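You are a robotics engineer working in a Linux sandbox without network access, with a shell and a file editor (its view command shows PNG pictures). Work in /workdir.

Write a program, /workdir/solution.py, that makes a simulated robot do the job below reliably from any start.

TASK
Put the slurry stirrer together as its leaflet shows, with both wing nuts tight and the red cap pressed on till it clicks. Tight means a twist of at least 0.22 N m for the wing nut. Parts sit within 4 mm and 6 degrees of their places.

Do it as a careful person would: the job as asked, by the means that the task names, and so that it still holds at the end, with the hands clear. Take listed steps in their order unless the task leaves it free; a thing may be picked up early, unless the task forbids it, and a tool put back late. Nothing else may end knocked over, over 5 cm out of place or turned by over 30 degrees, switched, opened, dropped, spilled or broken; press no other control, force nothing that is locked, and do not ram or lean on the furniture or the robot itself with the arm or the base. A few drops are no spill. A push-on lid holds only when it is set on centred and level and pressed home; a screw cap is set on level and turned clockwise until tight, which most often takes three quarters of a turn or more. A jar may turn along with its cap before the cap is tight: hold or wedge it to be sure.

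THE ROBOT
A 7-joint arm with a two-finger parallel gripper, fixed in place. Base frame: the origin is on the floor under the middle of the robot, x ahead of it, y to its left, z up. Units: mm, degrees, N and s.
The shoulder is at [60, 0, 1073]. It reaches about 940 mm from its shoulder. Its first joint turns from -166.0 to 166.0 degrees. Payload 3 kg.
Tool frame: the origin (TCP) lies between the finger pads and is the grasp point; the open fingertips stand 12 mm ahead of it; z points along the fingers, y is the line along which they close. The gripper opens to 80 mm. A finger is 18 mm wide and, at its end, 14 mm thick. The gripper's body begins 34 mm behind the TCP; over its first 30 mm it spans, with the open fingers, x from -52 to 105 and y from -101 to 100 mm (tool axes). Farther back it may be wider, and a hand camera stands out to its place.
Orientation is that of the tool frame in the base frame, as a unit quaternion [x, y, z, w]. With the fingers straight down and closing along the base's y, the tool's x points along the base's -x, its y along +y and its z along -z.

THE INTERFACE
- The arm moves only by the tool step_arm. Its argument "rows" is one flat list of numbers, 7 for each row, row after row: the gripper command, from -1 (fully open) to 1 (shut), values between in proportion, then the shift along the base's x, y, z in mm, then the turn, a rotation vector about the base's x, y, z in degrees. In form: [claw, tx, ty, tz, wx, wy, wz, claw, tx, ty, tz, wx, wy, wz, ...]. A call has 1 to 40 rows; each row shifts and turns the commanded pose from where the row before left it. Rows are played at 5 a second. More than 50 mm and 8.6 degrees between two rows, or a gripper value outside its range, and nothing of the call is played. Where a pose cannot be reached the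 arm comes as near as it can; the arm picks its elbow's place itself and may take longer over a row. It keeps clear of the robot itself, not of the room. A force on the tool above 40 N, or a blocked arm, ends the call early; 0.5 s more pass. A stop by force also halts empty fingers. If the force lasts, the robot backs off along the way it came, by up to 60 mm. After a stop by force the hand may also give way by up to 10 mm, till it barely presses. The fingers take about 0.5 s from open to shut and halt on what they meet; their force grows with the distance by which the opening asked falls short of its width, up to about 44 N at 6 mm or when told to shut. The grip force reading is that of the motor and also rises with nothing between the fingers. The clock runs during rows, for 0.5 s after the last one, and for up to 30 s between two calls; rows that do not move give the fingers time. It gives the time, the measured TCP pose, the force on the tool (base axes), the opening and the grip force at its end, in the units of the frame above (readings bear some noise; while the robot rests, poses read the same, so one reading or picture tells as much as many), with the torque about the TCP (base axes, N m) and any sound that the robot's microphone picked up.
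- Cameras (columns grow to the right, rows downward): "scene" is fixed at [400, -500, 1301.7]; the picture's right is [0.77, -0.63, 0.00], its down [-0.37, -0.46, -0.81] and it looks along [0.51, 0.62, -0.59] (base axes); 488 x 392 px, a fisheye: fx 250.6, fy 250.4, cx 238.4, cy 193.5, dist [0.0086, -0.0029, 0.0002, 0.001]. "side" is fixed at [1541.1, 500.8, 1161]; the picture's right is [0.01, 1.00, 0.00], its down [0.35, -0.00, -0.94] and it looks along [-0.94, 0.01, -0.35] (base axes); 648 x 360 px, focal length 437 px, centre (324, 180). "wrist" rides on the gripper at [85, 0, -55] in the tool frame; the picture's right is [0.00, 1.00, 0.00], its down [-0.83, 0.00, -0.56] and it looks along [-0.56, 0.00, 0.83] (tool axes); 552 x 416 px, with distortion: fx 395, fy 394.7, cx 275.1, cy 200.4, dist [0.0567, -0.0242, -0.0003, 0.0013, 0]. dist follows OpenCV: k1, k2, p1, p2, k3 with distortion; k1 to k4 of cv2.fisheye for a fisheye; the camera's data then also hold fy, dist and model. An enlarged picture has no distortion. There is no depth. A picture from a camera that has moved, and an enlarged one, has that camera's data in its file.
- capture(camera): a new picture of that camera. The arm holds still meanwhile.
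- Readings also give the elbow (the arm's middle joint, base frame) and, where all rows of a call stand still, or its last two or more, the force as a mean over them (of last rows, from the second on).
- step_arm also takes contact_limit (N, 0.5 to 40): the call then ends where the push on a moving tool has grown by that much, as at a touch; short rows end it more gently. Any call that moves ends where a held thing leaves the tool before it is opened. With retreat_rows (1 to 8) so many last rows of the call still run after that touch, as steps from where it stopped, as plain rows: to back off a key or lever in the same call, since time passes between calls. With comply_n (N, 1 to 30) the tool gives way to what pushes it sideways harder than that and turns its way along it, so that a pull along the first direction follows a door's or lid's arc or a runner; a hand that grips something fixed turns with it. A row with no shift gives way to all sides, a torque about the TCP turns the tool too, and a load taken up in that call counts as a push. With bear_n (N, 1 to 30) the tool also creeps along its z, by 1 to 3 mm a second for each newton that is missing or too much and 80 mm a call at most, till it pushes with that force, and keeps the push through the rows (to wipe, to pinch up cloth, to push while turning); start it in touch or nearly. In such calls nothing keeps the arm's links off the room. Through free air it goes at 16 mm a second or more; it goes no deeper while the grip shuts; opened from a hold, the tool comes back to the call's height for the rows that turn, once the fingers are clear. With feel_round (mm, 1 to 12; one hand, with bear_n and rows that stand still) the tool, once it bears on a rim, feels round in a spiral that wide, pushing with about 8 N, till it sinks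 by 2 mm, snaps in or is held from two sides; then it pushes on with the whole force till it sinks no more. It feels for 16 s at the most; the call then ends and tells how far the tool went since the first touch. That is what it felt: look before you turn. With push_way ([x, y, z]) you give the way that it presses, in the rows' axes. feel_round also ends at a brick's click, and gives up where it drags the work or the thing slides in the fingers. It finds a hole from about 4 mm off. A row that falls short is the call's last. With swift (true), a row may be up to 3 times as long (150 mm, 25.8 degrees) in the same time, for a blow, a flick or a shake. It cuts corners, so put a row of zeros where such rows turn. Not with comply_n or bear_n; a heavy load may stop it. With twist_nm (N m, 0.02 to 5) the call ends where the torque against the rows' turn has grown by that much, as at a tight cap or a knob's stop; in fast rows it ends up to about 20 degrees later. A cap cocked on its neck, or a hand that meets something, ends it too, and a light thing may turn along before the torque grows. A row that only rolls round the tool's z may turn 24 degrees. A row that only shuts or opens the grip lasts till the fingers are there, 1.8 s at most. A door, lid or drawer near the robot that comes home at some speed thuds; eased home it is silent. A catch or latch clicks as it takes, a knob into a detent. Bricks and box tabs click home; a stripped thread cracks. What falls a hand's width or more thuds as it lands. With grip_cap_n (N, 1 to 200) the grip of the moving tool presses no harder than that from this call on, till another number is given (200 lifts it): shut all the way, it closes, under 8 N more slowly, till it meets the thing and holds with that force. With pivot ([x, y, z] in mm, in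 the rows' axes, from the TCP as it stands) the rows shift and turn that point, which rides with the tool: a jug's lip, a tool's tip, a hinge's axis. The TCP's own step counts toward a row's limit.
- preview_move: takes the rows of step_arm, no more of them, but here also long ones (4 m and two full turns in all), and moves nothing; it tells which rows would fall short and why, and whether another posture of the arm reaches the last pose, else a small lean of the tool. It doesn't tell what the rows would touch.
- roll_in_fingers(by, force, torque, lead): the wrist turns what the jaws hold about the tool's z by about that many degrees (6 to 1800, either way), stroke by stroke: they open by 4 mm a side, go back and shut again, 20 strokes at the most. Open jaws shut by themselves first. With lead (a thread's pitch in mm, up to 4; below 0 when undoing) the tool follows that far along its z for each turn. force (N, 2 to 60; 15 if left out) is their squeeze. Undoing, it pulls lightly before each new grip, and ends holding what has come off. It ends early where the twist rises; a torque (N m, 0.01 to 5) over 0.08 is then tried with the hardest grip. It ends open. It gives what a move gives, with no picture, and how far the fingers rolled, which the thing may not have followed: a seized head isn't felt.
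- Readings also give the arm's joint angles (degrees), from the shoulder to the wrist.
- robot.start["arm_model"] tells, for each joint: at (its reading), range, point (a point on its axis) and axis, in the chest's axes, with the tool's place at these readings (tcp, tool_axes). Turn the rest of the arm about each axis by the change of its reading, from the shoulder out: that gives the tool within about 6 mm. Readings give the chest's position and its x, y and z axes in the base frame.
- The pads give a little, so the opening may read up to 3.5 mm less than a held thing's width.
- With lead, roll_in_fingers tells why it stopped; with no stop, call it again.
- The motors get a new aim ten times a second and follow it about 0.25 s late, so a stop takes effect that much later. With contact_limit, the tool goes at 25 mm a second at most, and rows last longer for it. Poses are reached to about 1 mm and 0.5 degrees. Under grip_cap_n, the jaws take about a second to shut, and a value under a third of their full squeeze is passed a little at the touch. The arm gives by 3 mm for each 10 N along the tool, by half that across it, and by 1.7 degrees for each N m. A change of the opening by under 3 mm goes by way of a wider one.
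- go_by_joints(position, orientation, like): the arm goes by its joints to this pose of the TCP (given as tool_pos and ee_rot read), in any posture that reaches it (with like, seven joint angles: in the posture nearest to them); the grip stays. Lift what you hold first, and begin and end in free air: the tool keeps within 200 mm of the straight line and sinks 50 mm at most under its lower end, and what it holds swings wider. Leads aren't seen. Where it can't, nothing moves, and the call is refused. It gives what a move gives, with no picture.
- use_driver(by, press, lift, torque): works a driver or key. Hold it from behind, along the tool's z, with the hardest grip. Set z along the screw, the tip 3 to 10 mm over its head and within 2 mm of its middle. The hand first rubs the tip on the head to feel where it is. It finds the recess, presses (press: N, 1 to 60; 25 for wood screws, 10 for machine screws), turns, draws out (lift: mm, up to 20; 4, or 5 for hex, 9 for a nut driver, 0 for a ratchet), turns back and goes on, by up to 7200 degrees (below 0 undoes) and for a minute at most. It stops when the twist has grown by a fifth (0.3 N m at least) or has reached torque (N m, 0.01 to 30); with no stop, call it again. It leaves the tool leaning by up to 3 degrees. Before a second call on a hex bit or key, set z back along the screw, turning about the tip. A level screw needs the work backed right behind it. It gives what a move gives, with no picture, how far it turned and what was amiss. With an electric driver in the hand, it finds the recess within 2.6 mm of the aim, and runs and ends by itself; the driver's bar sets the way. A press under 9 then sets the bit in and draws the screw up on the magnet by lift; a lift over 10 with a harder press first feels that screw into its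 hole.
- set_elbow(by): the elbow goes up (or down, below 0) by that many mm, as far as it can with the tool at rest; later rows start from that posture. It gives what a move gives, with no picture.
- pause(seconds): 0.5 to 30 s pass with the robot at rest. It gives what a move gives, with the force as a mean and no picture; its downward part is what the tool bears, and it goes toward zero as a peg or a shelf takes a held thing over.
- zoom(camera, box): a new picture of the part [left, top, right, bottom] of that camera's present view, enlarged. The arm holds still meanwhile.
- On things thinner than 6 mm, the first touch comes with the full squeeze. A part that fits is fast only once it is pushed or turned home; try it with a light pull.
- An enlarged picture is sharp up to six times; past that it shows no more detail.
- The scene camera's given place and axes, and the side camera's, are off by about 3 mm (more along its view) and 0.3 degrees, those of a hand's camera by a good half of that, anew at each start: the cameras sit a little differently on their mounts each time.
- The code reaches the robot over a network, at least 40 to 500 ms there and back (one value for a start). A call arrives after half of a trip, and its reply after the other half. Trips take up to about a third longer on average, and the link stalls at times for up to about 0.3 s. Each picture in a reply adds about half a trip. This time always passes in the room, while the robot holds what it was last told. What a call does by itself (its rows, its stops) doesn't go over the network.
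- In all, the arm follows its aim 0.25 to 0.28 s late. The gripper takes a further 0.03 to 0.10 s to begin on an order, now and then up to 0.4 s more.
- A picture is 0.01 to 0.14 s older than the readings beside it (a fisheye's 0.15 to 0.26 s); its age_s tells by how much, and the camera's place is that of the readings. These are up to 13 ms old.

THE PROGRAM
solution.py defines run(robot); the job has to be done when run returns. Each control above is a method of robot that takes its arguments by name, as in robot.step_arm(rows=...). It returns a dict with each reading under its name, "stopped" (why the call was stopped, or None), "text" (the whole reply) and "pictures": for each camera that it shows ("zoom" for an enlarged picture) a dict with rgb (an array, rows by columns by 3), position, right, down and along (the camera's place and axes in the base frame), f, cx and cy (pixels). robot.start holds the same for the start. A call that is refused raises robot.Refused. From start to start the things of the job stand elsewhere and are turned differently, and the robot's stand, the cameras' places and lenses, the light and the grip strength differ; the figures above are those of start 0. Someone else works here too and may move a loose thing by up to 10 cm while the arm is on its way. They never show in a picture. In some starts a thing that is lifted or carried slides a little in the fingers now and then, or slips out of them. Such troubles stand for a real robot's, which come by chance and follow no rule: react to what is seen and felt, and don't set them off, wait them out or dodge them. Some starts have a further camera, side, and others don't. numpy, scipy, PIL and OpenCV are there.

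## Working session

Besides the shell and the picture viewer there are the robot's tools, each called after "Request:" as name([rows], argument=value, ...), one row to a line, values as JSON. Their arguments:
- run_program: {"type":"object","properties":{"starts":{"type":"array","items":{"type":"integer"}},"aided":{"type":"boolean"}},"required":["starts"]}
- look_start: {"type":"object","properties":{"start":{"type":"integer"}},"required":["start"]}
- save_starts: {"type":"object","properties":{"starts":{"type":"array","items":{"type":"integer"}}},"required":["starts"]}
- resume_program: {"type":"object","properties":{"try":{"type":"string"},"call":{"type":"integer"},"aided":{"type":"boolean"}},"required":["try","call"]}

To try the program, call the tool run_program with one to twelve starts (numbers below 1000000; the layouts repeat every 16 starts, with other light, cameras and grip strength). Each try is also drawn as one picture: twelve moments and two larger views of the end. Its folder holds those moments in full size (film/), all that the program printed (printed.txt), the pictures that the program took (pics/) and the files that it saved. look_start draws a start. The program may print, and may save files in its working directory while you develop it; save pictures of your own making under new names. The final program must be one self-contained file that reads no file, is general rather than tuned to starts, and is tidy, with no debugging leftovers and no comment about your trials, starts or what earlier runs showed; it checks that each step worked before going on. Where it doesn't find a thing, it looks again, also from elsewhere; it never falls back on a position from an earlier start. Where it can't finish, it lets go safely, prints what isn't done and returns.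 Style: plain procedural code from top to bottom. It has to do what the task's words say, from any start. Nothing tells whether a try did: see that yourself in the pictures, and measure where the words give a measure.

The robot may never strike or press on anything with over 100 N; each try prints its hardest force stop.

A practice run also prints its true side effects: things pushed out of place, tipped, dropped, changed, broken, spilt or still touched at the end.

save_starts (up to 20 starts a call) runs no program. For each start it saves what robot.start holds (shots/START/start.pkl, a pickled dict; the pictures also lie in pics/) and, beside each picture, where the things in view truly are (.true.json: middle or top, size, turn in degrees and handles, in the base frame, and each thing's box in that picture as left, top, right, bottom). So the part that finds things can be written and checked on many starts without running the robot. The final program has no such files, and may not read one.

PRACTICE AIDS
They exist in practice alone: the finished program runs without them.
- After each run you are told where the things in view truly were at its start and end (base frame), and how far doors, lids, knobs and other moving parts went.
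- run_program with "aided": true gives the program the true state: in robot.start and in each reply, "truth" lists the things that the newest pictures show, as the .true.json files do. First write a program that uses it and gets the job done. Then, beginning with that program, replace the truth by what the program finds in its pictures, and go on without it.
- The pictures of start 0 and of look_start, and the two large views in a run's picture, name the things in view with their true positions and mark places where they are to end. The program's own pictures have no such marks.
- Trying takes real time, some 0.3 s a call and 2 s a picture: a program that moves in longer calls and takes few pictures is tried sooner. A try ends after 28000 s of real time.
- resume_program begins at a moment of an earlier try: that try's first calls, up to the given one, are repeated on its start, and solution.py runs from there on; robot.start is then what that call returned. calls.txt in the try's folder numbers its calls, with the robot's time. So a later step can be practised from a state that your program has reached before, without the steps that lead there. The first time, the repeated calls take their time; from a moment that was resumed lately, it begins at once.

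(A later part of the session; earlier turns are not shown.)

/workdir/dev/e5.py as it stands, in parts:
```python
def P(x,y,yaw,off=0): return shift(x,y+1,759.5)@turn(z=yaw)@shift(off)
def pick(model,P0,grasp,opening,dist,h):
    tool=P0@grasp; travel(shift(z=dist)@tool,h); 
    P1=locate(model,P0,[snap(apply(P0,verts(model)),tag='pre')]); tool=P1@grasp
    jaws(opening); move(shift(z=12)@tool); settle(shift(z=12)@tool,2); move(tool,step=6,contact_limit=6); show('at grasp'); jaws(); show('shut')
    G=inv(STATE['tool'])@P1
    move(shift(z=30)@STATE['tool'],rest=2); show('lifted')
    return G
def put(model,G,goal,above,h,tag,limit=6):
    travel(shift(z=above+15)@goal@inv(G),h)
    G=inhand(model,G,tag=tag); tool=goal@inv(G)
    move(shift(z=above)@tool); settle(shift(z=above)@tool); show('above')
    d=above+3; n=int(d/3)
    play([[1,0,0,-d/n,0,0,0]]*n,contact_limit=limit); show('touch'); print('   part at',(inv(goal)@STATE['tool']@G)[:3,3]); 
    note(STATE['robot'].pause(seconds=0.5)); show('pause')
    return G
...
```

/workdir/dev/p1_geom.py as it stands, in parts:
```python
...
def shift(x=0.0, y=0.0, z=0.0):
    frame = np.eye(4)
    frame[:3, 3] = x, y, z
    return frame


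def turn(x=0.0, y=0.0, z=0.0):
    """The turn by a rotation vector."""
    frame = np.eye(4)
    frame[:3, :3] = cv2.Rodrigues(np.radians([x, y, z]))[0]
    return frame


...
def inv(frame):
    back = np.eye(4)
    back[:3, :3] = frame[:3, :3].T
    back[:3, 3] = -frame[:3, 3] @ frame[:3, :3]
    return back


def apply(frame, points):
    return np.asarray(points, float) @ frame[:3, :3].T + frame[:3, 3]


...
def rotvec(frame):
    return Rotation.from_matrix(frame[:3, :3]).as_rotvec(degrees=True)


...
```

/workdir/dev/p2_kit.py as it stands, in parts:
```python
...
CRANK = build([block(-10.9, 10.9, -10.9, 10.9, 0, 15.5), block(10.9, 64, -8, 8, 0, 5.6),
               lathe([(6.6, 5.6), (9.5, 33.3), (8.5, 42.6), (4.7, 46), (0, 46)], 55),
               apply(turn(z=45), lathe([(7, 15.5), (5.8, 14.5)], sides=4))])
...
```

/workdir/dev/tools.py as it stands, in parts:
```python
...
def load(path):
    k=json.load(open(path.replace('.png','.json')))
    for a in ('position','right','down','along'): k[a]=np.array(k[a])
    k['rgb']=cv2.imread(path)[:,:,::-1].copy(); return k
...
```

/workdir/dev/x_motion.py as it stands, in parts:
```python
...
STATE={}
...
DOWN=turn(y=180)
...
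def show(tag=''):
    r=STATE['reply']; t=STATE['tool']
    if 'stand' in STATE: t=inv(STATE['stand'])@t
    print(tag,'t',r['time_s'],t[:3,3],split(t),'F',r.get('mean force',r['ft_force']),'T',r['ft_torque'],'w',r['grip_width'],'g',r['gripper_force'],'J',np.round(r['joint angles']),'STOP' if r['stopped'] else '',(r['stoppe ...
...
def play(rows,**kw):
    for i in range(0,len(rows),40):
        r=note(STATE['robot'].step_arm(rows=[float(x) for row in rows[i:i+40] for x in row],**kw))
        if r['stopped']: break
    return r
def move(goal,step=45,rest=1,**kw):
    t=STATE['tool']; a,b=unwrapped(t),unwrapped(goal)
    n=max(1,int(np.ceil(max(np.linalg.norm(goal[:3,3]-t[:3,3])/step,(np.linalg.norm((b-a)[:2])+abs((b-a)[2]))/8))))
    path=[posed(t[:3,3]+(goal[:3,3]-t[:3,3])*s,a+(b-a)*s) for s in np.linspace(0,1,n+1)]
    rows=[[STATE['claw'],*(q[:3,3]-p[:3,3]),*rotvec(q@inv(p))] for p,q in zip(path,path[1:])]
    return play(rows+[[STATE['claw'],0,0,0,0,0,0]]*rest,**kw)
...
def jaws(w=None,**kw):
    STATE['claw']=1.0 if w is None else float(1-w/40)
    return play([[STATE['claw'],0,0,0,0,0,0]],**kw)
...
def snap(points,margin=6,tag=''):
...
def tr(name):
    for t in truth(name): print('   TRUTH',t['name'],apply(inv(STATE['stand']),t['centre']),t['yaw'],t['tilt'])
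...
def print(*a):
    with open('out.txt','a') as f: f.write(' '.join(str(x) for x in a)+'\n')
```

```bash
cd /workdir && ls dev runs && cat dev/p1_geom.py dev/p2_kit.py
```

```text
dev:
d1.py
d2.py
d3.py
dimfit.py
e1.py
e2.py
e3.py
e4.py
e5.py
e6.py
lib0.py
mount8.pkl
p1_geom.py
p2_kit.py
p3_fit.py
tools.py
x_motion.py

runs:
002_start1
003_start4
004_start1
005_start1
006_start8
007_start8
008_start8
009_start8
import cv2
import numpy as np
from scipy.spatial.transform import Rotation

# ---------------------------------------------------------------- frames (4 x 4 matrices, mm and degrees)


def shift(x=0.0, y=0.0, z=0.0):
    frame = np.eye(4)
    frame[:3, 3] = x, y, z
    return frame


def turn(x=0.0, y=0.0, z=0.0):
    """The turn by a rotation vector."""
    frame = np.eye(4)
    frame[:3, :3] = cv2.Rodrigues(np.radians([x, y, z]))[0]
    return frame


def nudge(six):
    return shift(*six[:3]) @ turn(*six[3:6])


def inv(frame):
    back = np.eye(4)
    back[:3, :3] = frame[:3, :3].T
    back[:3, 3] = -frame[:3, 3] @ frame[:3, :3]
    return back


def apply(frame, points):
    return np.asarray(points, float) @ frame[:3, :3].T + frame[:3, 3]


def unit(vectors):
    return vectors / (np.linalg.norm(vectors, axis=-1, keepdims=True) + 1e-12)


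def rotvec(frame):
    return Rotation.from_matrix(frame[:3, :3]).as_rotvec(degrees=True)


def angle(a, b):
    return float(np.degrees(np.arccos(np.clip(unit(np.asarray(a, float)) @ unit(np.asarray(b, float)), -1, 1))))


def wrap(degrees, period=360):
    return (degrees + period / 2) % period - period / 2


# ---------------------------------------------------------------- shapes: a solid is a stack of closed rings of points


def lathe(profile, x=0.0, sides=32):
    """A round solid about a vertical axis at x; the profile lists (radius, height), going up on the outside."""
    a = np.arange(sides) * 2 * np.pi / sides
    return np.array([np.c_[x + r * np.cos(a), r * np.sin(a), np.full(sides, z)] for r, z in profile])


def prism(corners, low, high):
    """An upright prism over a convex outline, given counter-clockwise."""
    rim = np.array(corners, float)
    middle = np.tile(rim.mean(0), (len(rim), 1))
    return np.array([np.c_[ring, np.full(len(rim), z)] for ring, z in
                     ((middle, low), (rim, low), (rim, high), (middle, high))])


def block(x0, x1, y0, y1, z0, z1):
    return prism([(x0, y0), (x1, y0), (x1, y1), (x0, y1)], z0, z1)


def fin(corners, thickness, heading):
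    """An upright plate whose outline is given as (radius, height)."""
    return apply(turn(z=heading) @ turn(x=90), prism(corners, -thickness / 2, thickness / 2))


def build(solids):
    """The faces of a list of solids, and their edges with the normals of the faces on either side."""
    faces, edges = [], []
    for rings in solids:
        after = np.roll(rings, -1, 1)
        normals = unit(np.cross(after[1:] - rings[:-1], rings[1:] - after[:-1]))
        faces.append(np.stack([rings[:-1], after[:-1], after[1:], rings[1:], normals], 2).reshape(-1, 5, 3))
        padded = np.concatenate([-normals[:1], normals, -normals[-1:]])
        edges.append(np.stack([rings, after, padded[:-1], padded[1:]], 2).reshape(-1, 4, 3))
        edges.append(np.stack([rings[:-1], rings[1:], np.roll(normals, 1, 1), normals], 2).reshape(-1, 4, 3))
    faces, edges = np.concatenate(faces), np.concatenate(edges)
    bend = (edges[:, 2] * edges[:, 3]).sum(1)
    real = (bend < 0.99999) & (np.linalg.norm(edges[:, 0] - edges[:, 1], axis=1) > 1e-6)
    return {'solids': solids, 'faces': faces, 'edges': edges[real], 'crease': bend[real] < 0.9}


# ---------------------------------------------------------------- the kit; each part's origin is under its axis

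POST_X, PLATE_TOP, SHOULDER, STUD_TOP = 102.0, 10.7, 97.5, 120.5

STAND = build([block(-120, 120, -72, 72, 0, PLATE_TOP),
               lathe([(67.4, PLATE_TOP), (67.4, 17.3), (61, 17.3), (61, PLATE_TOP)], sides=48)]
              + [lathe([(9, PLATE_TOP), (9, SHOULDER), (3.9, SHOULDER), (3.9, 117.5), (3, STUD_TOP), (0, STUD_TOP)], x)
                 for x in (-POST_X, POST_X)])
BOWL = build([lathe([(0, 0), (56, 0), (77.3, 72.3), (74.7, 72.6), (53.5, 3.5), (0, 3.5)], sides=48),
              lathe([(3.8, 3.5), (3.8, 55), (1.6, 58), (0, 58)], sides=16)])
PADDLE = build([lathe([(0, 0), (9.5, 0), (9.5, 60), (6, 66), (6, 98.5), (0, 98.5)]),
                block(-3.8, 3.8, -3.8, 3.8, 98.5, 114.8), lathe([(3, 114.8), (3, 121), (1.8, 123), (0, 123)], sides=20)]
               + [fin([(8, 0), (45.8, 0), (52.8, 28.2), (40, 36), (8, 36)], 3.9, a) for a in (0, 90, 180, 270)])
BAR = build([block(-120, 120, -19, 19, 0, 14)]
            + [lathe([(r, 14), (r - 1, 13)], x, 24) for x, r in ((-POST_X, 5), (0, 7.6), (POST_X, 5))])
NUT = build([lathe([(4.4, 0), (9, 0), (9, 13), (4.4, 13), (4.4, 0)])]
            + [fin([(7, 2.3), (16, 6), (21, 15.6), (21, 23), (17.2, 25.6), (11, 24.1), (7.4, 12)], 4.9, a)
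               for a in (0, 180)])
CRANK = build([block(-10.9, 10.9, -10.9, 10.9, 0, 15.5), block(10.9, 64, -8, 8, 0, 5.6),
               lathe([(6.6, 5.6), (9.5, 33.3), (8.5, 42.6), (4.7, 46), (0, 46)], 55),
               apply(turn(z=45), lathe([(7, 15.5), (5.8, 14.5)], sides=4))])
CAP = build([lathe([(0, 0), (11, 0), (11, 15), (7, 18), (0, 18)])])
```

```bash
cd /workdir && cat dev/p3_fit.py dev/x_motion.py dev/e5.py dev/e6.py
```

```text
# ---------------------------------------------------------------- fitting shapes to the edges in pictures


def make_view(picture, tool, jaws):
    """A picture made ready for fitting; tool is the pose of the hand that took it."""
    rgb = cv2.GaussianBlur(picture['rgb'].astype(np.float32), (0, 0), 0.9)
    tone = np.log(rgb + 0.25 * rgb.mean() + 3)
    slopes = [cv2.Sobel(tone, cv2.CV_32F, *order, scale=0.125) for order in ((1, 0), (0, 1))]
    return {'rgb': rgb, 'slopes': slopes, 'tool': tool, 'jaws': jaws, 'f': picture['f'],
            'centre': np.array([picture['cx'], picture['cy']]) - 0.5, 'size': np.array(rgb.shape[1::-1])}


def camera_of(view):
    return view['tool'] @ STATE['mount']


def pixels(view, points):
    """Where points given in the camera's frame show in the picture."""
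    return view['centre'] + view['f'] * points[..., :2] / np.maximum(points[..., 2:], 5.0)


def sample(image, places):
    places = places.astype(np.float32)
    return cv2.remap(image, places[..., 0], places[..., 1], cv2.INTER_LINEAR, borderMode=cv2.BORDER_REPLICATE)


def hidden(points, eye, model):
    """Which of the points a shape hides from the eye (all in the shape's frame)."""
    corners, normals = model['faces'][:, :4] - eye, model['faces'][:, 4]
    depth = (corners[:, 0] * normals).sum(1)
    corners, normals, depth = corners[depth < 0], normals[depth < 0], depth[depth < 0]
    rays = points - eye
    behind = rays @ normals.T < depth - 0.15
    for k in range(4):
        behind &= rays @ np.cross(corners[:, k], corners[:, (k + 1) % 4]).T <= 1e-6
    return behind.any(1)


def visible_edges(model, pose, view, spacing, screens=()):
    """Points along the edges that the view shows of a shape, and the edges' normals in the picture.

    pose is the shape's frame as the camera has it; screens are (shape, pose) that may stand in the way.
    """
    eye = inv(pose)[:3, 3]
    edges = model['edges']
    facing = np.einsum('nij,nj->ni', edges[:, 2:], eye - edges[:, 0]) > 0
    edges = edges[(facing[:, 0] != facing[:, 1]) | (model['crease'] & facing[:, 0])]
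    ends = pixels(view, apply(pose, edges[:, :2]))
    run = ends[:, 1] - ends[:, 0]
    length = np.minimum(np.linalg.norm(run, axis=1), 3000) + 1e-9
    total = np.cumsum(length)
    marks = np.arange(spacing / 2, total[-1], spacing)
    which = np.searchsorted(total, marks)
    share = ((total[which] - marks) / length[which])[:, None]
    points = edges[which, 0] * share + edges[which, 1] * (1 - share)
    normals = unit(run[which])[:, ::-1] * [1, -1]
    seen = apply(pose, points)
    places = pixels(view, seen)
    keep = (seen[:, 2] > 20) & (places > 4).all(1) & (places < view['size'] - 5).all(1)
    for shape, frame in [(model, pose), *screens]:
        back = inv(frame)
        keep[keep] = ~hidden(apply(back, seen[keep]), back[:3, 3], shape)
    return points[keep], normals[keep]


def edge_strength(view, places, normals):
    """From 0 to 1: how clear an edge with the given normal the picture has at each place."""
    dx, dy = (sample(slope, places) for slope in view['slopes'])
    nx, ny = normals[:, 0, None, None], normals[:, 1, None, None]
    across, along = np.linalg.norm(dx * nx + dy * ny, axis=-1), np.linalg.norm(dy * nx - dx * ny, axis=-1)
    excess = np.maximum(across - 1.5 * along, 0)
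    return excess / (excess + 0.035)


def nearest_edges(view, places, normals, reach):
    """For each place, the offset along its normal to the likeliest edge in the picture, and that edge's strength."""
    steps = np.arange(-np.ceil(reach) - 1, np.ceil(reach) + 2)
    strength = edge_strength(view, places[:, None] + steps[None, :, None] * normals[:, None], normals)
    before, here, after = strength[:, :-2], strength[:, 1:-1], strength[:, 2:]
    merit = np.where((here >= before) & (here > after), here, 0) * np.exp(-(steps[1:-1] / reach) ** 2)
    best = (np.arange(len(places)), merit.argmax(1))
    fine = 0.5 * (after[best] - before[best]) / np.maximum(2 * here[best] - before[best] - after[best], 1e-6)
    return steps[1:-1][best[1]] + np.clip(fine, -0.5, 0.5), np.where(merit[best] > 0, here[best], 0)


def fit(model, views, placed, spread, reaches, screens=lambda view: (), spacing=5):
    """Adjusts parameters so that a shape's edges fall on those in the views.

    placed(parameters, view) gives the shape's frame as that view's camera has it, and spread tells how far each
    parameter may be from zero. Gives the parameters and the share of the shape's edges that were found.
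    """
    spread = np.array(spread, float)
    values = np.zeros(len(spread))
    score = 0.0
    for reach in reaches:
        slopes, misses, weights = [], [], []
        for view in views:
            pose = placed(values, view)
            points, normals = visible_edges(model, pose, view, spacing, screens(view))
            if len(points) < 5:
                continue
            places = pixels(view, apply(pose, points))
            miss, weight = nearest_edges(view, places, normals, reach)
            moved = [pixels(view, apply(placed(values + step, view), points)) for step in 1e-3 * np.eye(len(spread))]
            slopes.append(((np.array(moved) - places) * normals).sum(-1).T * 1e3)
            misses.append(miss)
            weights.append(weight)
        if not slopes:
            return values, 0.0
        slopes, misses, weights = np.concatenate(slopes), np.concatenate(misses), np.concatenate(weights)
        change = np.zeros(len(spread))
        for tolerance in (0.6 * reach, 0.35 * reach, 0.25 * reach):
            trust = 0.2 * weights ** 2 / (1 + ((misses - slopes @ change) / tolerance) ** 2) / max(tolerance, 0.7) ** 2
            change = np.linalg.solve((slopes.T * trust) @ slopes + np.diag(spread ** -2),
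                                     slopes.T @ (trust * misses) - values * spread ** -2)
        values = values + change
        score = float(np.mean(weights * np.exp(-((misses - slopes @ change) / 1.5) ** 2)))
    return values, score

import pickle
np.set_printoptions(suppress=True,precision=2)
STATE={}
MOUNT=shift(85,0,-55)@turn(y=-34.2)@turn(z=90)
DOWN=turn(y=180)
LOG=[]
def begin(robot):
    STATE.update(robot=robot,mount=MOUNT.copy(),bias=np.zeros(6),claw=-1.0); note(robot.start)
def note(reply):
    STATE['reply']=reply
    raw=np.eye(4); raw[:3,:3]=Rotation.from_quat(reply['ee_rot']).as_matrix(); raw[:3,3]=reply['tool_pos']
    STATE['raw']=raw; rebias(); return reply
def rebias():
    t=turn(*STATE['bias'][3:])@STATE['raw']; t[:3,3]=STATE['raw'][:3,3]+STATE['bias'][:3]; STATE['tool']=t
def show(tag=''):
    r=STATE['reply']; t=STATE['tool']
    if 'stand' in STATE: t=inv(STATE['stand'])@t
    print(tag,'t',r['time_s'],t[:3,3],split(t),'F',r.get('mean force',r['ft_force']),'T',r['ft_torque'],'w',r['grip_width'],'g',r['gripper_force'],'J',np.round(r['joint angles']),'STOP' if r['stopped'] else '',(r['stopped'] or '')[:90],[l for l in r['text'].split('\n') if not l.startswith('stopped') and l.split(':')[0] not in ('stops so far','time_s','tool_pos','ee_rot','ft_force','mean force','ft_torque','grip_width','gripper_force','joint angles','elbow','chest position','chest axes',"joints allow a turn about the tool's z of",'stopped')])
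def split(tool):
    z=tool[:3,2]; ax=np.cross([0,0,-1],z); lean=unit(ax)*angle([0,0,-1],z)
    flat=turn(*-lean)@tool
    return np.array([lean[0],lean[1],np.degrees(np.arctan2(-flat[1,0],-flat[0,0]))])
def posed(p,lean_yaw): return shift(*p)@turn(lean_yaw[0],lean_yaw[1],0)@turn(z=lean_yaw[2])@DOWN
def unwrapped(tool):
    a=split(tool); mid=np.degrees(np.arctan2(tool[1,3],tool[0,3]-60))+45; a[2]=mid+wrap(a[2]-mid); return a
def play(rows,**kw):
    for i in range(0,len(rows),40):
        r=note(STATE['robot'].step_arm(rows=[float(x) for row in rows[i:i+40] for x in row],**kw))
        if r['stopped']: break
    return r
def move(goal,step=45,rest=1,**kw):
    t=STATE['tool']; a,b=unwrapped(t),unwrapped(goal)
    n=max(1,int(np.ceil(max(np.linalg.norm(goal[:3,3]-t[:3,3])/step,(np.linalg.norm((b-a)[:2])+abs((b-a)[2]))/8))))
    path=[posed(t[:3,3]+(goal[:3,3]-t[:3,3])*s,a+(b-a)*s) for s in np.linspace(0,1,n+1)]
    rows=[[STATE['claw'],*(q[:3,3]-p[:3,3]),*rotvec(q@inv(p))] for p,q in zip(path,path[1:])]
    return play(rows+[[STATE['claw'],0,0,0,0,0,0]]*rest,**kw)
def err(goal): return np.r_[goal[:3,3]-STATE['tool'][:3,3],rotvec(goal@inv(STATE['tool']))]
def settle(goal,n=4):
    for i in range(n):
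        e=err(goal); print('   err',e)
        if np.abs(e[:2]).max()<.4 and np.abs(e[3:]).max()<.4: break
        move(goal,rest=0)
def travel(goal,h):
    t=STATE['tool'].copy(); g=goal.copy()
    if t[2,3]<h: t[2,3]=h; move(t,rest=0)
    g[2,3]=max(h,g[2,3]); move(g,rest=0)
    if goal[2,3]<h: move(goal)
def jaws(w=None,**kw):
    STATE['claw']=1.0 if w is None else float(1-w/40)
    return play([[STATE['claw'],0,0,0,0,0,0]],**kw)
def fingers(w):
    s=[block(-9.5,9.5,w/2,w/2+15,-6.5,12.5), fin([(w/2+7,-6),(w/2+12,-34),(w/2+27,-34),(w/2+27,-22),(w/2+16,-6)],22,90)]
    return build(s+[apply(turn(z=180),x) for x in s])
def scr(view): return [(fingers(view['jaws']),inv(STATE['mount']))]
def snap(points,margin=6,tag=''):
    c=apply(inv(STATE['tool']@STATE['mount']),points); uv=c[:,:2]/np.maximum(c[:,2:],10)*395+[275,200]; m=margin*395/c[:,2].mean()
    lo,hi=uv.min(0)-m,uv.max(0)+m; mid=(lo+hi)/2; half=np.maximum((hi-lo)/2,[46,35])
    box=np.clip(np.r_[mid-half,mid+half],0,[552,416,552,416])
    k=STATE['robot'].zoom(camera='wrist',box=[int(b) for b in box])['pictures']['zoom']
    T=np.eye(4); T[:3,:3]=Rotation.from_matrix(np.c_[k['right'],k['down'],k['along']]).as_matrix(); T[:3,3]=k['position']; T=T@inv(MOUNT)
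    STATE['bias']=np.r_[T[:3,3]-STATE['raw'][:3,3],rotvec(T@inv(STATE['raw']))]; rebias()
    LOG.append((tag,k,STATE['reply']['grip_width'])); pickle.dump(LOG,open('log.pkl','wb'))
    return make_view(k,T,STATE['reply']['grip_width'])
def verts(model): return np.concatenate([s.reshape(-1,3) for s in model['solids']])
def viewpose(c,yaw,pitch,dist):
    R=turn(z=yaw)@DOWN@turn(y=pitch); cam=R@MOUNT
    return shift(*(np.array(c)-cam[:3,2]*dist-cam[:3,3]))@R
def truth(name,r=None):
    return [t for t in (r or STATE['reply']).get('truth',[]) if name in t['name']]
def tr(name):
    for t in truth(name): print('   TRUTH',t['name'],apply(inv(STATE['stand']),t['centre']),t['yaw'],t['tilt'])
def locate(model,P0,views,spread=(5,5,1,.3,.3,5)):
    x,s=fit(model,views,lambda x,v: inv(camera_of(v))@P0@nudge(x),spread,(20,14,10,6,4,3,2),scr)
    print('   locate',x,round(s,2)); return P0@nudge(x)
def inhand(model,G,spread=(3,1,3,2,4,2),tag=''):
    v=snap(apply(STATE['tool']@G,verts(model)),tag=tag)
    x,s=fit(model,[v],lambda x,v: inv(STATE['mount'])@nudge(x)@G,spread,(14,10,6,4,3,2),scr)
    print('   inhand',x,round(s,2)); return nudge(x)@G
def calibrate(P0,az):
    vs=[]
    for yaw,pitch,d in [(az-45,15,330),(az+45,-5,320),(az+135,15,330)]:
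        travel(viewpose(apply(P0,[0,0,40]),yaw,pitch,d),950)
        vs.append(snap(apply(P0,verts(STAND)),tag='stand'))
        for x in (-102,102): vs.append(snap(apply(P0,[[x,0,90],[x,0,121]]),15,tag='stand'))
    x,s=fit(STAND,vs,lambda x,v: inv(v['tool']@MOUNT@nudge(x[6:]))@P0@nudge(x),[5,5,3,.01,.01,3,2,2,2,.3,.3,.3],(25,18,12,8,5,4,3,2,2),scr)
    print('calib',x,s); STATE['mount']=MOUNT@nudge(x[6:]); STATE['stand']=P0@nudge(x)
def print(*a):
    with open('out.txt','a') as f: f.write(' '.join(str(x) for x in a)+'\n')
def P(x,y,yaw,off=0): return shift(x,y+1,759.5)@turn(z=yaw)@shift(off)
def pick(model,P0,grasp,opening,dist,h):
    tool=P0@grasp; travel(shift(z=dist)@tool,h); 
    P1=locate(model,P0,[snap(apply(P0,verts(model)),tag='pre')]); tool=P1@grasp
    jaws(opening); move(shift(z=12)@tool); settle(shift(z=12)@tool,2); move(tool,step=6,contact_limit=6); show('at grasp'); jaws(); show('shut')
    G=inv(STATE['tool'])@P1
    move(shift(z=30)@STATE['tool'],rest=2); show('lifted')
    return G
def put(model,G,goal,above,h,tag,limit=6):
    travel(shift(z=above+15)@goal@inv(G),h)
    G=inhand(model,G,tag=tag); tool=goal@inv(G)
    move(shift(z=above)@tool); settle(shift(z=above)@tool); show('above')
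    d=above+3; n=int(d/3)
    play([[1,0,0,-d/n,0,0,0]]*n,contact_limit=limit); show('touch'); print('   part at',(inv(goal)@STATE['tool']@G)[:3,3]); 
    note(STATE['robot'].pause(seconds=0.5)); show('pause')
    return G
def start(robot):
    begin(robot); STATE['mount']=MOUNT@nudge([-0.68,1.07,-2.33,-0.01,-0.1,0.02]); STATE['stand']=shift(578.03,396.23,759.5)@turn(z=-89.78)
    return STATE['stand']
def run(robot):
    S=start(robot); STATE['claw']=1-56/40
    snap(apply(S,[[-102,0,100],[-102,0,140]]),20,'released')
    c=STATE['claw']
    def nutz():
        t=truth('wing')[-1]; return t['centre'],t['yaw']
    for i in range(14):
        play([[c,0,0,0,0,0,22.5]]*8); jaws()
        n=8 if i<8 else 24
        r=play([[1,0,0,-0.625/n,0,0,-180/n]]*n,twist_nm=0.12); show('turn%d'%i); print(nutz())
        if r['stopped']: break
        jaws(56)
    play([[1,0,0,-2,0,0,0]]); show('push')
    for i in range(12):
        r=play([[1,0,0,0,0,0,-2]]*2+[[1,0,0,0,0,0,0]]*2); show('more'); print(nutz(),truth('stand')[0]['yaw'])
        if abs(r['ft_torque'][2])>0.5: break
    jaws(56); move(shift(z=60)@STATE['tool'])
    travel(viewpose(apply(S,[0,0,120]),20,0,170),940)
    Pd=locate(PADDLE,S@shift(z=15),[snap(apply(S,[[0,0,110],[0,0,138]]),10,tag='shaft')],(4,4,1,.5,.5,5))
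    G=pick(CRANK,P(455,257,-132,-27),shift(z=16)@turn(z=0)@DOWN@turn(y=-12),30,70,940)
```

```bash
cd /workdir && python3 - <<'E'
s=open('dev/e6.py').read()
i=s.index("    G=pick(CRANK")
s=s[:i]+"""    print('paddle',(inv(S)@Pd)[:3,3],rotvec(inv(S)@Pd))
    G=pick(CRANK,P(455,257,-132,-27),shift(z=11)@turn(z=180)@DOWN,36,70,960)
    G=put(CRANK,G,Pd@shift(z=98.5),28,970,'crank'); tr('crank')
    for i in range(3):
        play([[1,0,0,-1,0,0,0]]+[[1,0,0,0,0,0,0]]*2); show('push'); tr('crank')
    jaws(36); move(shift(z=60)@STATE['tool']); snap(apply(S,[[0,0,110],[0,0,138]]),50,tag='crank on')
    for t in STATE['reply']['truth']: print(t)
"""
open('dev/e6.py','w').write(s)
E
cat dev/p1_geom.py dev/p2_kit.py dev/p3_fit.py dev/x_motion.py dev/e5.py dev/e6.py > solution.py; python3 -c "
import json
for t in json.load(open('shots/8/pics/000_scene.true.json')): print(t)" | cut -c1-400
```

```text
time_s
things
```

Request:
resume_program(try="runs/008_start8", call=120, aided=true)

```text
start 8: the program ran to its end; ended at 264 s after 83 calls; force stops 0; side effects: none; picture: runs/010_start8/film.png
truly, at the start (base frame, mm): small stirrer bowl middle [583.0, 617.0, 795.0], turned -90.0 degrees; stirrer paddle middle [626.0, 180.0, 820.0], turned -26.0 degrees; bridge bar middle [412.0, 424.0, 766.0], turned 70.0 degrees; crank middle [455.0, 257.0, 782.0], turned -132.0 degrees; wing nut middle [397.0, 697.0, 772.0], turned -93.0 degrees; wing nut middle [408.0, 652.0, 772.0], turned 4.0 degrees; shaft cap middle [505.0, 168.0, 768.0], turned -97.0 degrees; stirrer leaflet middle [619.0, -176.0, 883.0], turned -72.0 degrees
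truly, at the end (base frame, mm): small stirrer bowl middle [580.0, 395.0, 807.0], turned -90.0 degrees; stirrer paddle middle [579.0, 395.0, 836.0], turned -90.0 degrees; bridge bar middle [578.0, 395.0, 863.0], turned 90.0 degrees; crank middle [581.0, 368.0, 895.0], turned -88.0 degrees; wing nut middle [397.0, 697.0, 772.0], turned -93.0 degrees; wing nut middle [578.0, 497.0, 883.0], turned 114.0 degrees; shaft cap middle [505.0, 168.0, 768.0], turned -97.0 degrees; stirrer stand middle [578.0, 395.0, 819.0], turned -90.0 degrees; plywood work board middle [528.0, 395.0, 754.0], turned -90.0 degrees; shallow starch tray middle [969.0, 415.0, 767.0], turned 85.0 degrees; pink serving spoon middle [843.0, 654.0, 757.0], turned 10.0 degrees
```

```bash
cd /workdir && cut -c1-330 runs/010_start8/out.txt
```

```text
turn0 t 137.4 [-101.43    0.94  136.24] [ 0.91  0.57 49.69] F [0.5, 3.4, 0.0] T [-0.02, 0.01, -0.01] w 41.5 g 37.6 J [ 52.  41. -10.  86.   8.  53.  80.]   []
([578.0, 497.0, 889.0], 49.0)
turn1 t 144.3 [-100.63    1.43  135.74] [ 0.94  0.31 49.95] F [1.9, 0.9, 1.4] T [0.01, -0.01, 0.04] w 41.0 g 37.6 J [ 51.  41. -10.  86.   7.  53.  80.]   []
([578.0, 497.0, 888.0], -131.0)
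turn2 t 151.4 [-101.33    0.83  134.54] [ 1.09  0.38 49.8 ] F [-0.2, -0.2, 3.1] T [-0.02, 0.0, 0.05] w 41.3 g 38.2 J [51. 41. -9. 86.  7. 53. 80.]   []
([578.0, 497.0, 888.0], 49.0)
turn3 t 158.4 [-101.03    0.83  133.44] [ 0.87  0.46 50.06] F [-0.3, -0.7, -0.3] T [0.0, 0.01, -0.04] w 41.0 g 38.4 J [51. 41. -9. 86.  7. 53. 80.]   []
([578.0, 497.0, 887.0], -131.0)
turn4 t 165.6 [-101.64   -0.16  132.44] [ 0.8   0.24 49.69] F [-2.1, 1.1, 0.8] T [-0.02, 0.05, 0.01] w 41.0 g 37.9 J [51. 41. -9. 86.  7. 53. 80.]   []
([578.0, 497.0, 886.0], 48.0)
turn5 t 172.4 [-101.14    0.13  132.24] [ 0.77  0.5  49.69] F [1.2, 2.9, -0.3] T [0.0, 0.03, -0.04] w 40.9 g 37.9 J [ 52.  41. -10.  86.   8.  53.  80.]   []
([578.0, 497.0, 886.0], -132.0)
turn6 t 179.9 [-101.44    0.14  131.04] [ 0.81  0.6  49.69] F [-1.3, 3.7, -0.5] T [-0.02, 0.01, 0.03] w 41.0 g 37.9 J [ 52.  41. -10.  86.   8.  53.  80.]   []
([578.0, 497.0, 885.0], 47.0)
turn7 t 186.8 [-100.43    1.33  130.84] [ 1.01  0.16 49.69] F [1.7, -0.6, 0.9] T [-0.01, -0.02, -0.01] w 41.0 g 38.2 J [ 52.  41. -10.  86.   7.  53.  80.]   []
([578.0, 497.0, 884.0], -133.0)
turn8 t 196.9 [-100.73    0.83  129.94] [ 1.02  0.53 49.69] F [3.1, -1.3, 0.2] T [0.01, 0.0, 0.01] w 41.2 g 38.2 J [ 51.  41. -10.  86.   7.  52.  80.]   []
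([578.0, 497.0, 884.0], 46.0)
turn9 t 207.0 [-101.14    0.33  129.94] [ 0.69  0.28 50.06] F [-3.8, -0.7, 0.4] T [0.01, -0.05, 0.04] w 41.1 g 37.7 J [51. 41. -9. 86.  7. 53. 80.]   []
([578.0, 497.0, 883.0], -134.0)
turn10 t 215.0 [-100.44    0.13  130.04] [ -0.59   1.05 138.86] F [-0.3, 0.5, 0.5] T [0.0, 0.01, 0.04] w 41.1 g 37.9 J [38. 41.  8. 85. -5. 54. -3.] STOP stopped in row 14: the torque grew by the amount asked; the commanded pose is now the meas []
([578.0, 497.0, 883.0], 135.0)
push t 215.8 [-100.44    0.13  130.04] [ -0.59   1.05 138.86] F [-1.9, -0.3, 3.6] T [0.01, 0.13, 0.03] w 41.1 g 37.6 J [38. 41.  8. 85. -5. 54. -3.]   []
more t 217.2 [-100.44    0.13  130.04] [ -0.45   1.11 135.11] F [0.07, -1.99, 3.69] T [-0.05, 0.04, 0.08] w 41.1 g 37.9 J [38. 41.  7. 85. -4. 53.  1.]   []
([578.0, 497.0, 883.0], 131.0) -90.0
more t 218.6 [-100.54    0.13  129.94] [ -0.3    1.16 131.26] F [-0.52, -0.52, 3.63] T [0.04, 0.06, 0.1] w 41.1 g 37.7 J [39. 41.  6. 85. -4. 53.  4.]   []
([578.0, 497.0, 883.0], 127.0) -90.0
more t 220.0 [-100.64    0.33  129.94] [ -0.16   1.21 127.38] F [-0.04, -0.13, 3.28] T [0.0, 0.0, 0.17] w 41.1 g 37.1 J [39. 41.  6. 86. -3. 53.  8.]   []
([578.0, 497.0, 883.0], 124.0) -90.0
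more t 221.4 [-100.93    0.63  129.84] [ -0.08   1.1  123.18] F [-0.08, -0.91, 3.74] T [-0.02, 0.01, 0.16] w 41.1 g 37.9 J [40. 41.  5. 85. -3. 53. 12.]   []
([578.0, 497.0, 883.0], 122.0) -90.0
more t 222.8 [-100.84    0.53  129.74] [ -0.38   1.02 119.12] F [-0.69, 1.39, 3.32] T [-0.09, -0.04, 0.23] w 41.1 g 37.6 J [40. 41.  4. 85. -2. 53. 16.]   []
([578.0, 497.0, 883.0], 120.0) -90.0
more t 224.2 [-101.23    0.93  129.84] [  0.01   0.99 115.34] F [0.22, -0.58, 3.73] T [-0.06, 0.01, 0.33] w 41.1 g 38.1 J [41. 41.  3. 85. -2. 53. 19.]   []
([578.0, 497.0, 883.0], 117.0) -90.0
more t 225.6 [-100.74    0.03  129.74] [  0.12   1.24 111.36] F [0.88, -0.35, 2.2] T [0.0, -0.01, 0.4] w 41.1 g 37.7 J [42. 41.  3. 86. -1. 52. 23.]   []
([578.0, 497.0, 883.0], 116.0) -90.0
more t 227.0 [-100.74    0.03  129.64] [  0.38   1.27 107.54] F [0.17, 1.14, 3.69] T [-0.25, -0.07, 0.21] w 40.9 g 37.1 J [42. 41.  2. 86. -1. 52. 26.]   []
([578.0, 497.0, 883.0], 114.0) -90.0
more t 228.4 [-100.54   -0.47  129.24] [  0.11   0.99 103.37] F [-0.51, 2.31, 2.4] T [-0.25, -0.07, 0.23] w 40.7 g 36.8 J [43. 41.  1. 86. -0. 53. 30.]   []
([578.0, 497.0, 883.0], 114.0) -90.0
more t 229.8 [-100.74   -0.17  128.94] [ 0.14  1.1  98.88] F [-0.58, 0.62, 2.5] T [-0.09, -0.04, 0.05] w 40.5 g 36.2 J [43. 41.  0. 86.  0. 52. 34.]   []
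([578.0, 497.0, 883.0], 114.0) -90.0
more t 231.2 [-100.74   -0.77  128.84] [ 0.18  1.09 94.52] F [-1.67, -0.14, 2.89] T [-0.15, -0.01, 0.03] w 40.1 g 34.0 J [44. 41. -0. 86.  1. 52. 38.]   []
([578.0, 497.0, 883.0], 114.0) -90.0
more t 232.6 [-100.84   -0.67  128.64] [ 0.33  0.85 90.97] F [-2.57, 2.69, 2.73] T [0.07, -0.01, -0.13] w 39.2 g 31.3 J [45. 41. -1. 86.  2. 52. 42.]   []
([578.0, 497.0, 883.0], 114.0) -90.0
   locate [-0.12  1.09  0.98  0.07  0.01  1.62] 0.39
paddle [-0.12  1.09 15.98] [0.07 0.01 1.62]
   locate [-0.06  0.2   0.19 -0.07  0.26  0.41] 0.58
   err [-1.23  0.52 -0.14  0.04  0.04  0.32]
   err [ 0.17 -0.08  0.16  0.04  0.04 -0.24]
at grasp t 246.0 [ 117.51 -105.71   11.54] [  0.16   0.19 138.43] F [-0.8, -0.1, 0.2] T [0.01, 0.03, -0.01] w 36.5 g 0.1 J [ 33.  26.   1. 136.  -1.  17. -14.]   []
shut t 247.0 [ 117.11 -105.51   11.64] [  0.05   0.15 138.39] F [0.25, 0.2, 2.31] T [-0.03, 0.07, -0.03] w 21.4 g 37.6 J [ 33.  26.   1. 136.  -1.  18. -14.]   []
lifted t 248.2 [ 115.41 -105.71   40.84] [  0.11   0.3  138.54] F [-0.6, -0.08, 0.16] T [-0.03, 0.01, 0.01] w 21.4 g 37.9 J [ 33.  22.   1. 137.  -1.  21. -14.]   []
   inhand [-0.07  0.47 -0.18  0.14  0.11  0.25] 0.48
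   err [-0.09  0.05  0.26 -0.17 -0.05  0.08]
above t 253.6 [ -0.38   0.79 153.48] [  -0.12    0.18 -178.01] F [-0.3, 0.4, 0.7] T [0.02, 0.01, -0.02] w 21.4 g 37.8 J [ 31.  28.   7. 103.  -4.  49. -52.]   []
touch t 256.4 [ -0.07   1.99 125.78] [  -0.12    0.18 -178.01] F [0.8, 0.5, 0.5] T [0.03, -0.01, 0.02] w 21.4 g 38.1 J [ 31.  31.   7. 103.  -5.  46. -52.] STOP stopped in row 10: the force on the tool changed by as much as was asked; the commanded po []
   part at [0.36 1.27 0.04]
pause t 257.4 [ -0.17   2.09 125.78] [  -0.12    0.18 -178.01] F [-0.07, -0.1, 0.32] T [0.06, -0.02, 0.03] w 21.4 g 37.8 J [ 31.  31.   7. 103.  -5.  46. -52.]   []
   TRUTH crank [ 27.24   2.87 136.5 ] -88.0 0
push t 258.6 [ -0.17   2.09 125.78] [  -0.12    0.18 -178.01] F [-0.35, -0.46, 2.21] T [-0.01, 0.02, 0.0] w 21.4 g 38.4 J [ 31.  31.   7. 103.  -5.  46. -52.]   []
   TRUTH crank [ 27.24   2.87 136.5 ] -88.0 0
push t 259.8 [ -0.17   2.19 125.78] [  -0.03    0.1  -178.01] F [-0.76, -0.37, 4.38] T [0.0, 0.02, 0.0] w 21.4 g 38.5 J [ 31.  31.   7. 103.  -5.  46. -52.]   []
   TRUTH crank [ 27.24   2.87 136.5 ] -88.0 0
push t 261.0 [ -0.27   2.19 125.68] [   0.05   -0.14 -177.85] F [-0.93, -0.25, 5.77] T [0.04, 0.06, -0.01] w 21.4 g 38.1 J [ 31.  31.   7. 103.  -5.  46. -52.]   []
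   TRUTH crank [ 27.24   2.87 136.5 ] -88.0 0
{'name': 'small stirrer bowl', 'centre': [580.0, 395.0, 807.0], 'size': [154.0, 154.0, 73.0], 'yaw': -90.0, 'tilt': 0, 'foot_top_z': [771.0, 844.0]}
{'name': 'stirrer paddle', 'centre': [579.0, 395.0, 836.0], 'size': [106.0, 106.0, 123.0], 'yaw': -90.0, 'tilt': 0, 'foot_top_z': [775.0, 898.0]}
{'name': 'bridge bar', 'centre': [578.0, 395.0, 863.0], 'size': [240.0, 38.0, 14.0], 'yaw': 90.0, 'tilt': 0, 'foot_top_z': [856.0, 870.0]}
{'name': 'crank', 'centre': [581.0, 368.0, 895.0], 'size': [76.0, 22.0, 46.0], 'yaw': -88.0, 'tilt': 3, 'foot_top_z': [870.0, 920.0]}
{'name': 'wing nut', 'centre': [397.0, 697.0, 772.0], 'size': [42.0, 18.0, 26.0], 'yaw': -93.0, 'tilt': 0, 'foot_top_z': [759.0, 785.0]}
{'name': 'wing nut', 'centre': [578.0, 497.0, 883.0], 'size': [42.0, 18.0, 26.0], 'yaw': 114.0, 'tilt': 0, 'foot_top_z': [870.0, 896.0]}
{'name': 'shaft cap', 'centre': [505.0, 168.0, 768.0], 'size': [22.0, 22.0, 18.0], 'yaw': -97.0, 'tilt': 0, 'foot_top_z': [759.0, 777.0]}
{'name': 'stirrer stand', 'centre': [578.0, 395.0, 819.0], 'size': [240.0, 144.0, 120.0], 'yaw': -90.0, 'tilt': 0, 'foot_top_z': [759.0, 879.0]}
{'name': 'plywood work board', 'centre': [528.0, 395.0, 754.0], 'size': [620.0, 330.0, 9.0], 'yaw': -90.0, 'tilt': 0, 'foot_top_z': [750.0, 759.0]}
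{'name': 'shallow starch tray', 'centre': [969.0, 415.0, 767.0], 'size': [285.0, 375.0, 34.0], 'yaw': 85.0, 'tilt': 0, 'foot_top_z': [750.0, 784.0]}
{'name': 'pink serving spoon', 'centre': [843.0, 654.0, 757.0], 'size': [198.0, 56.0, 16.0], 'yaw': 10.0, 'tilt': 1, 'foot_top_z': [748.0, 766.0]}
```

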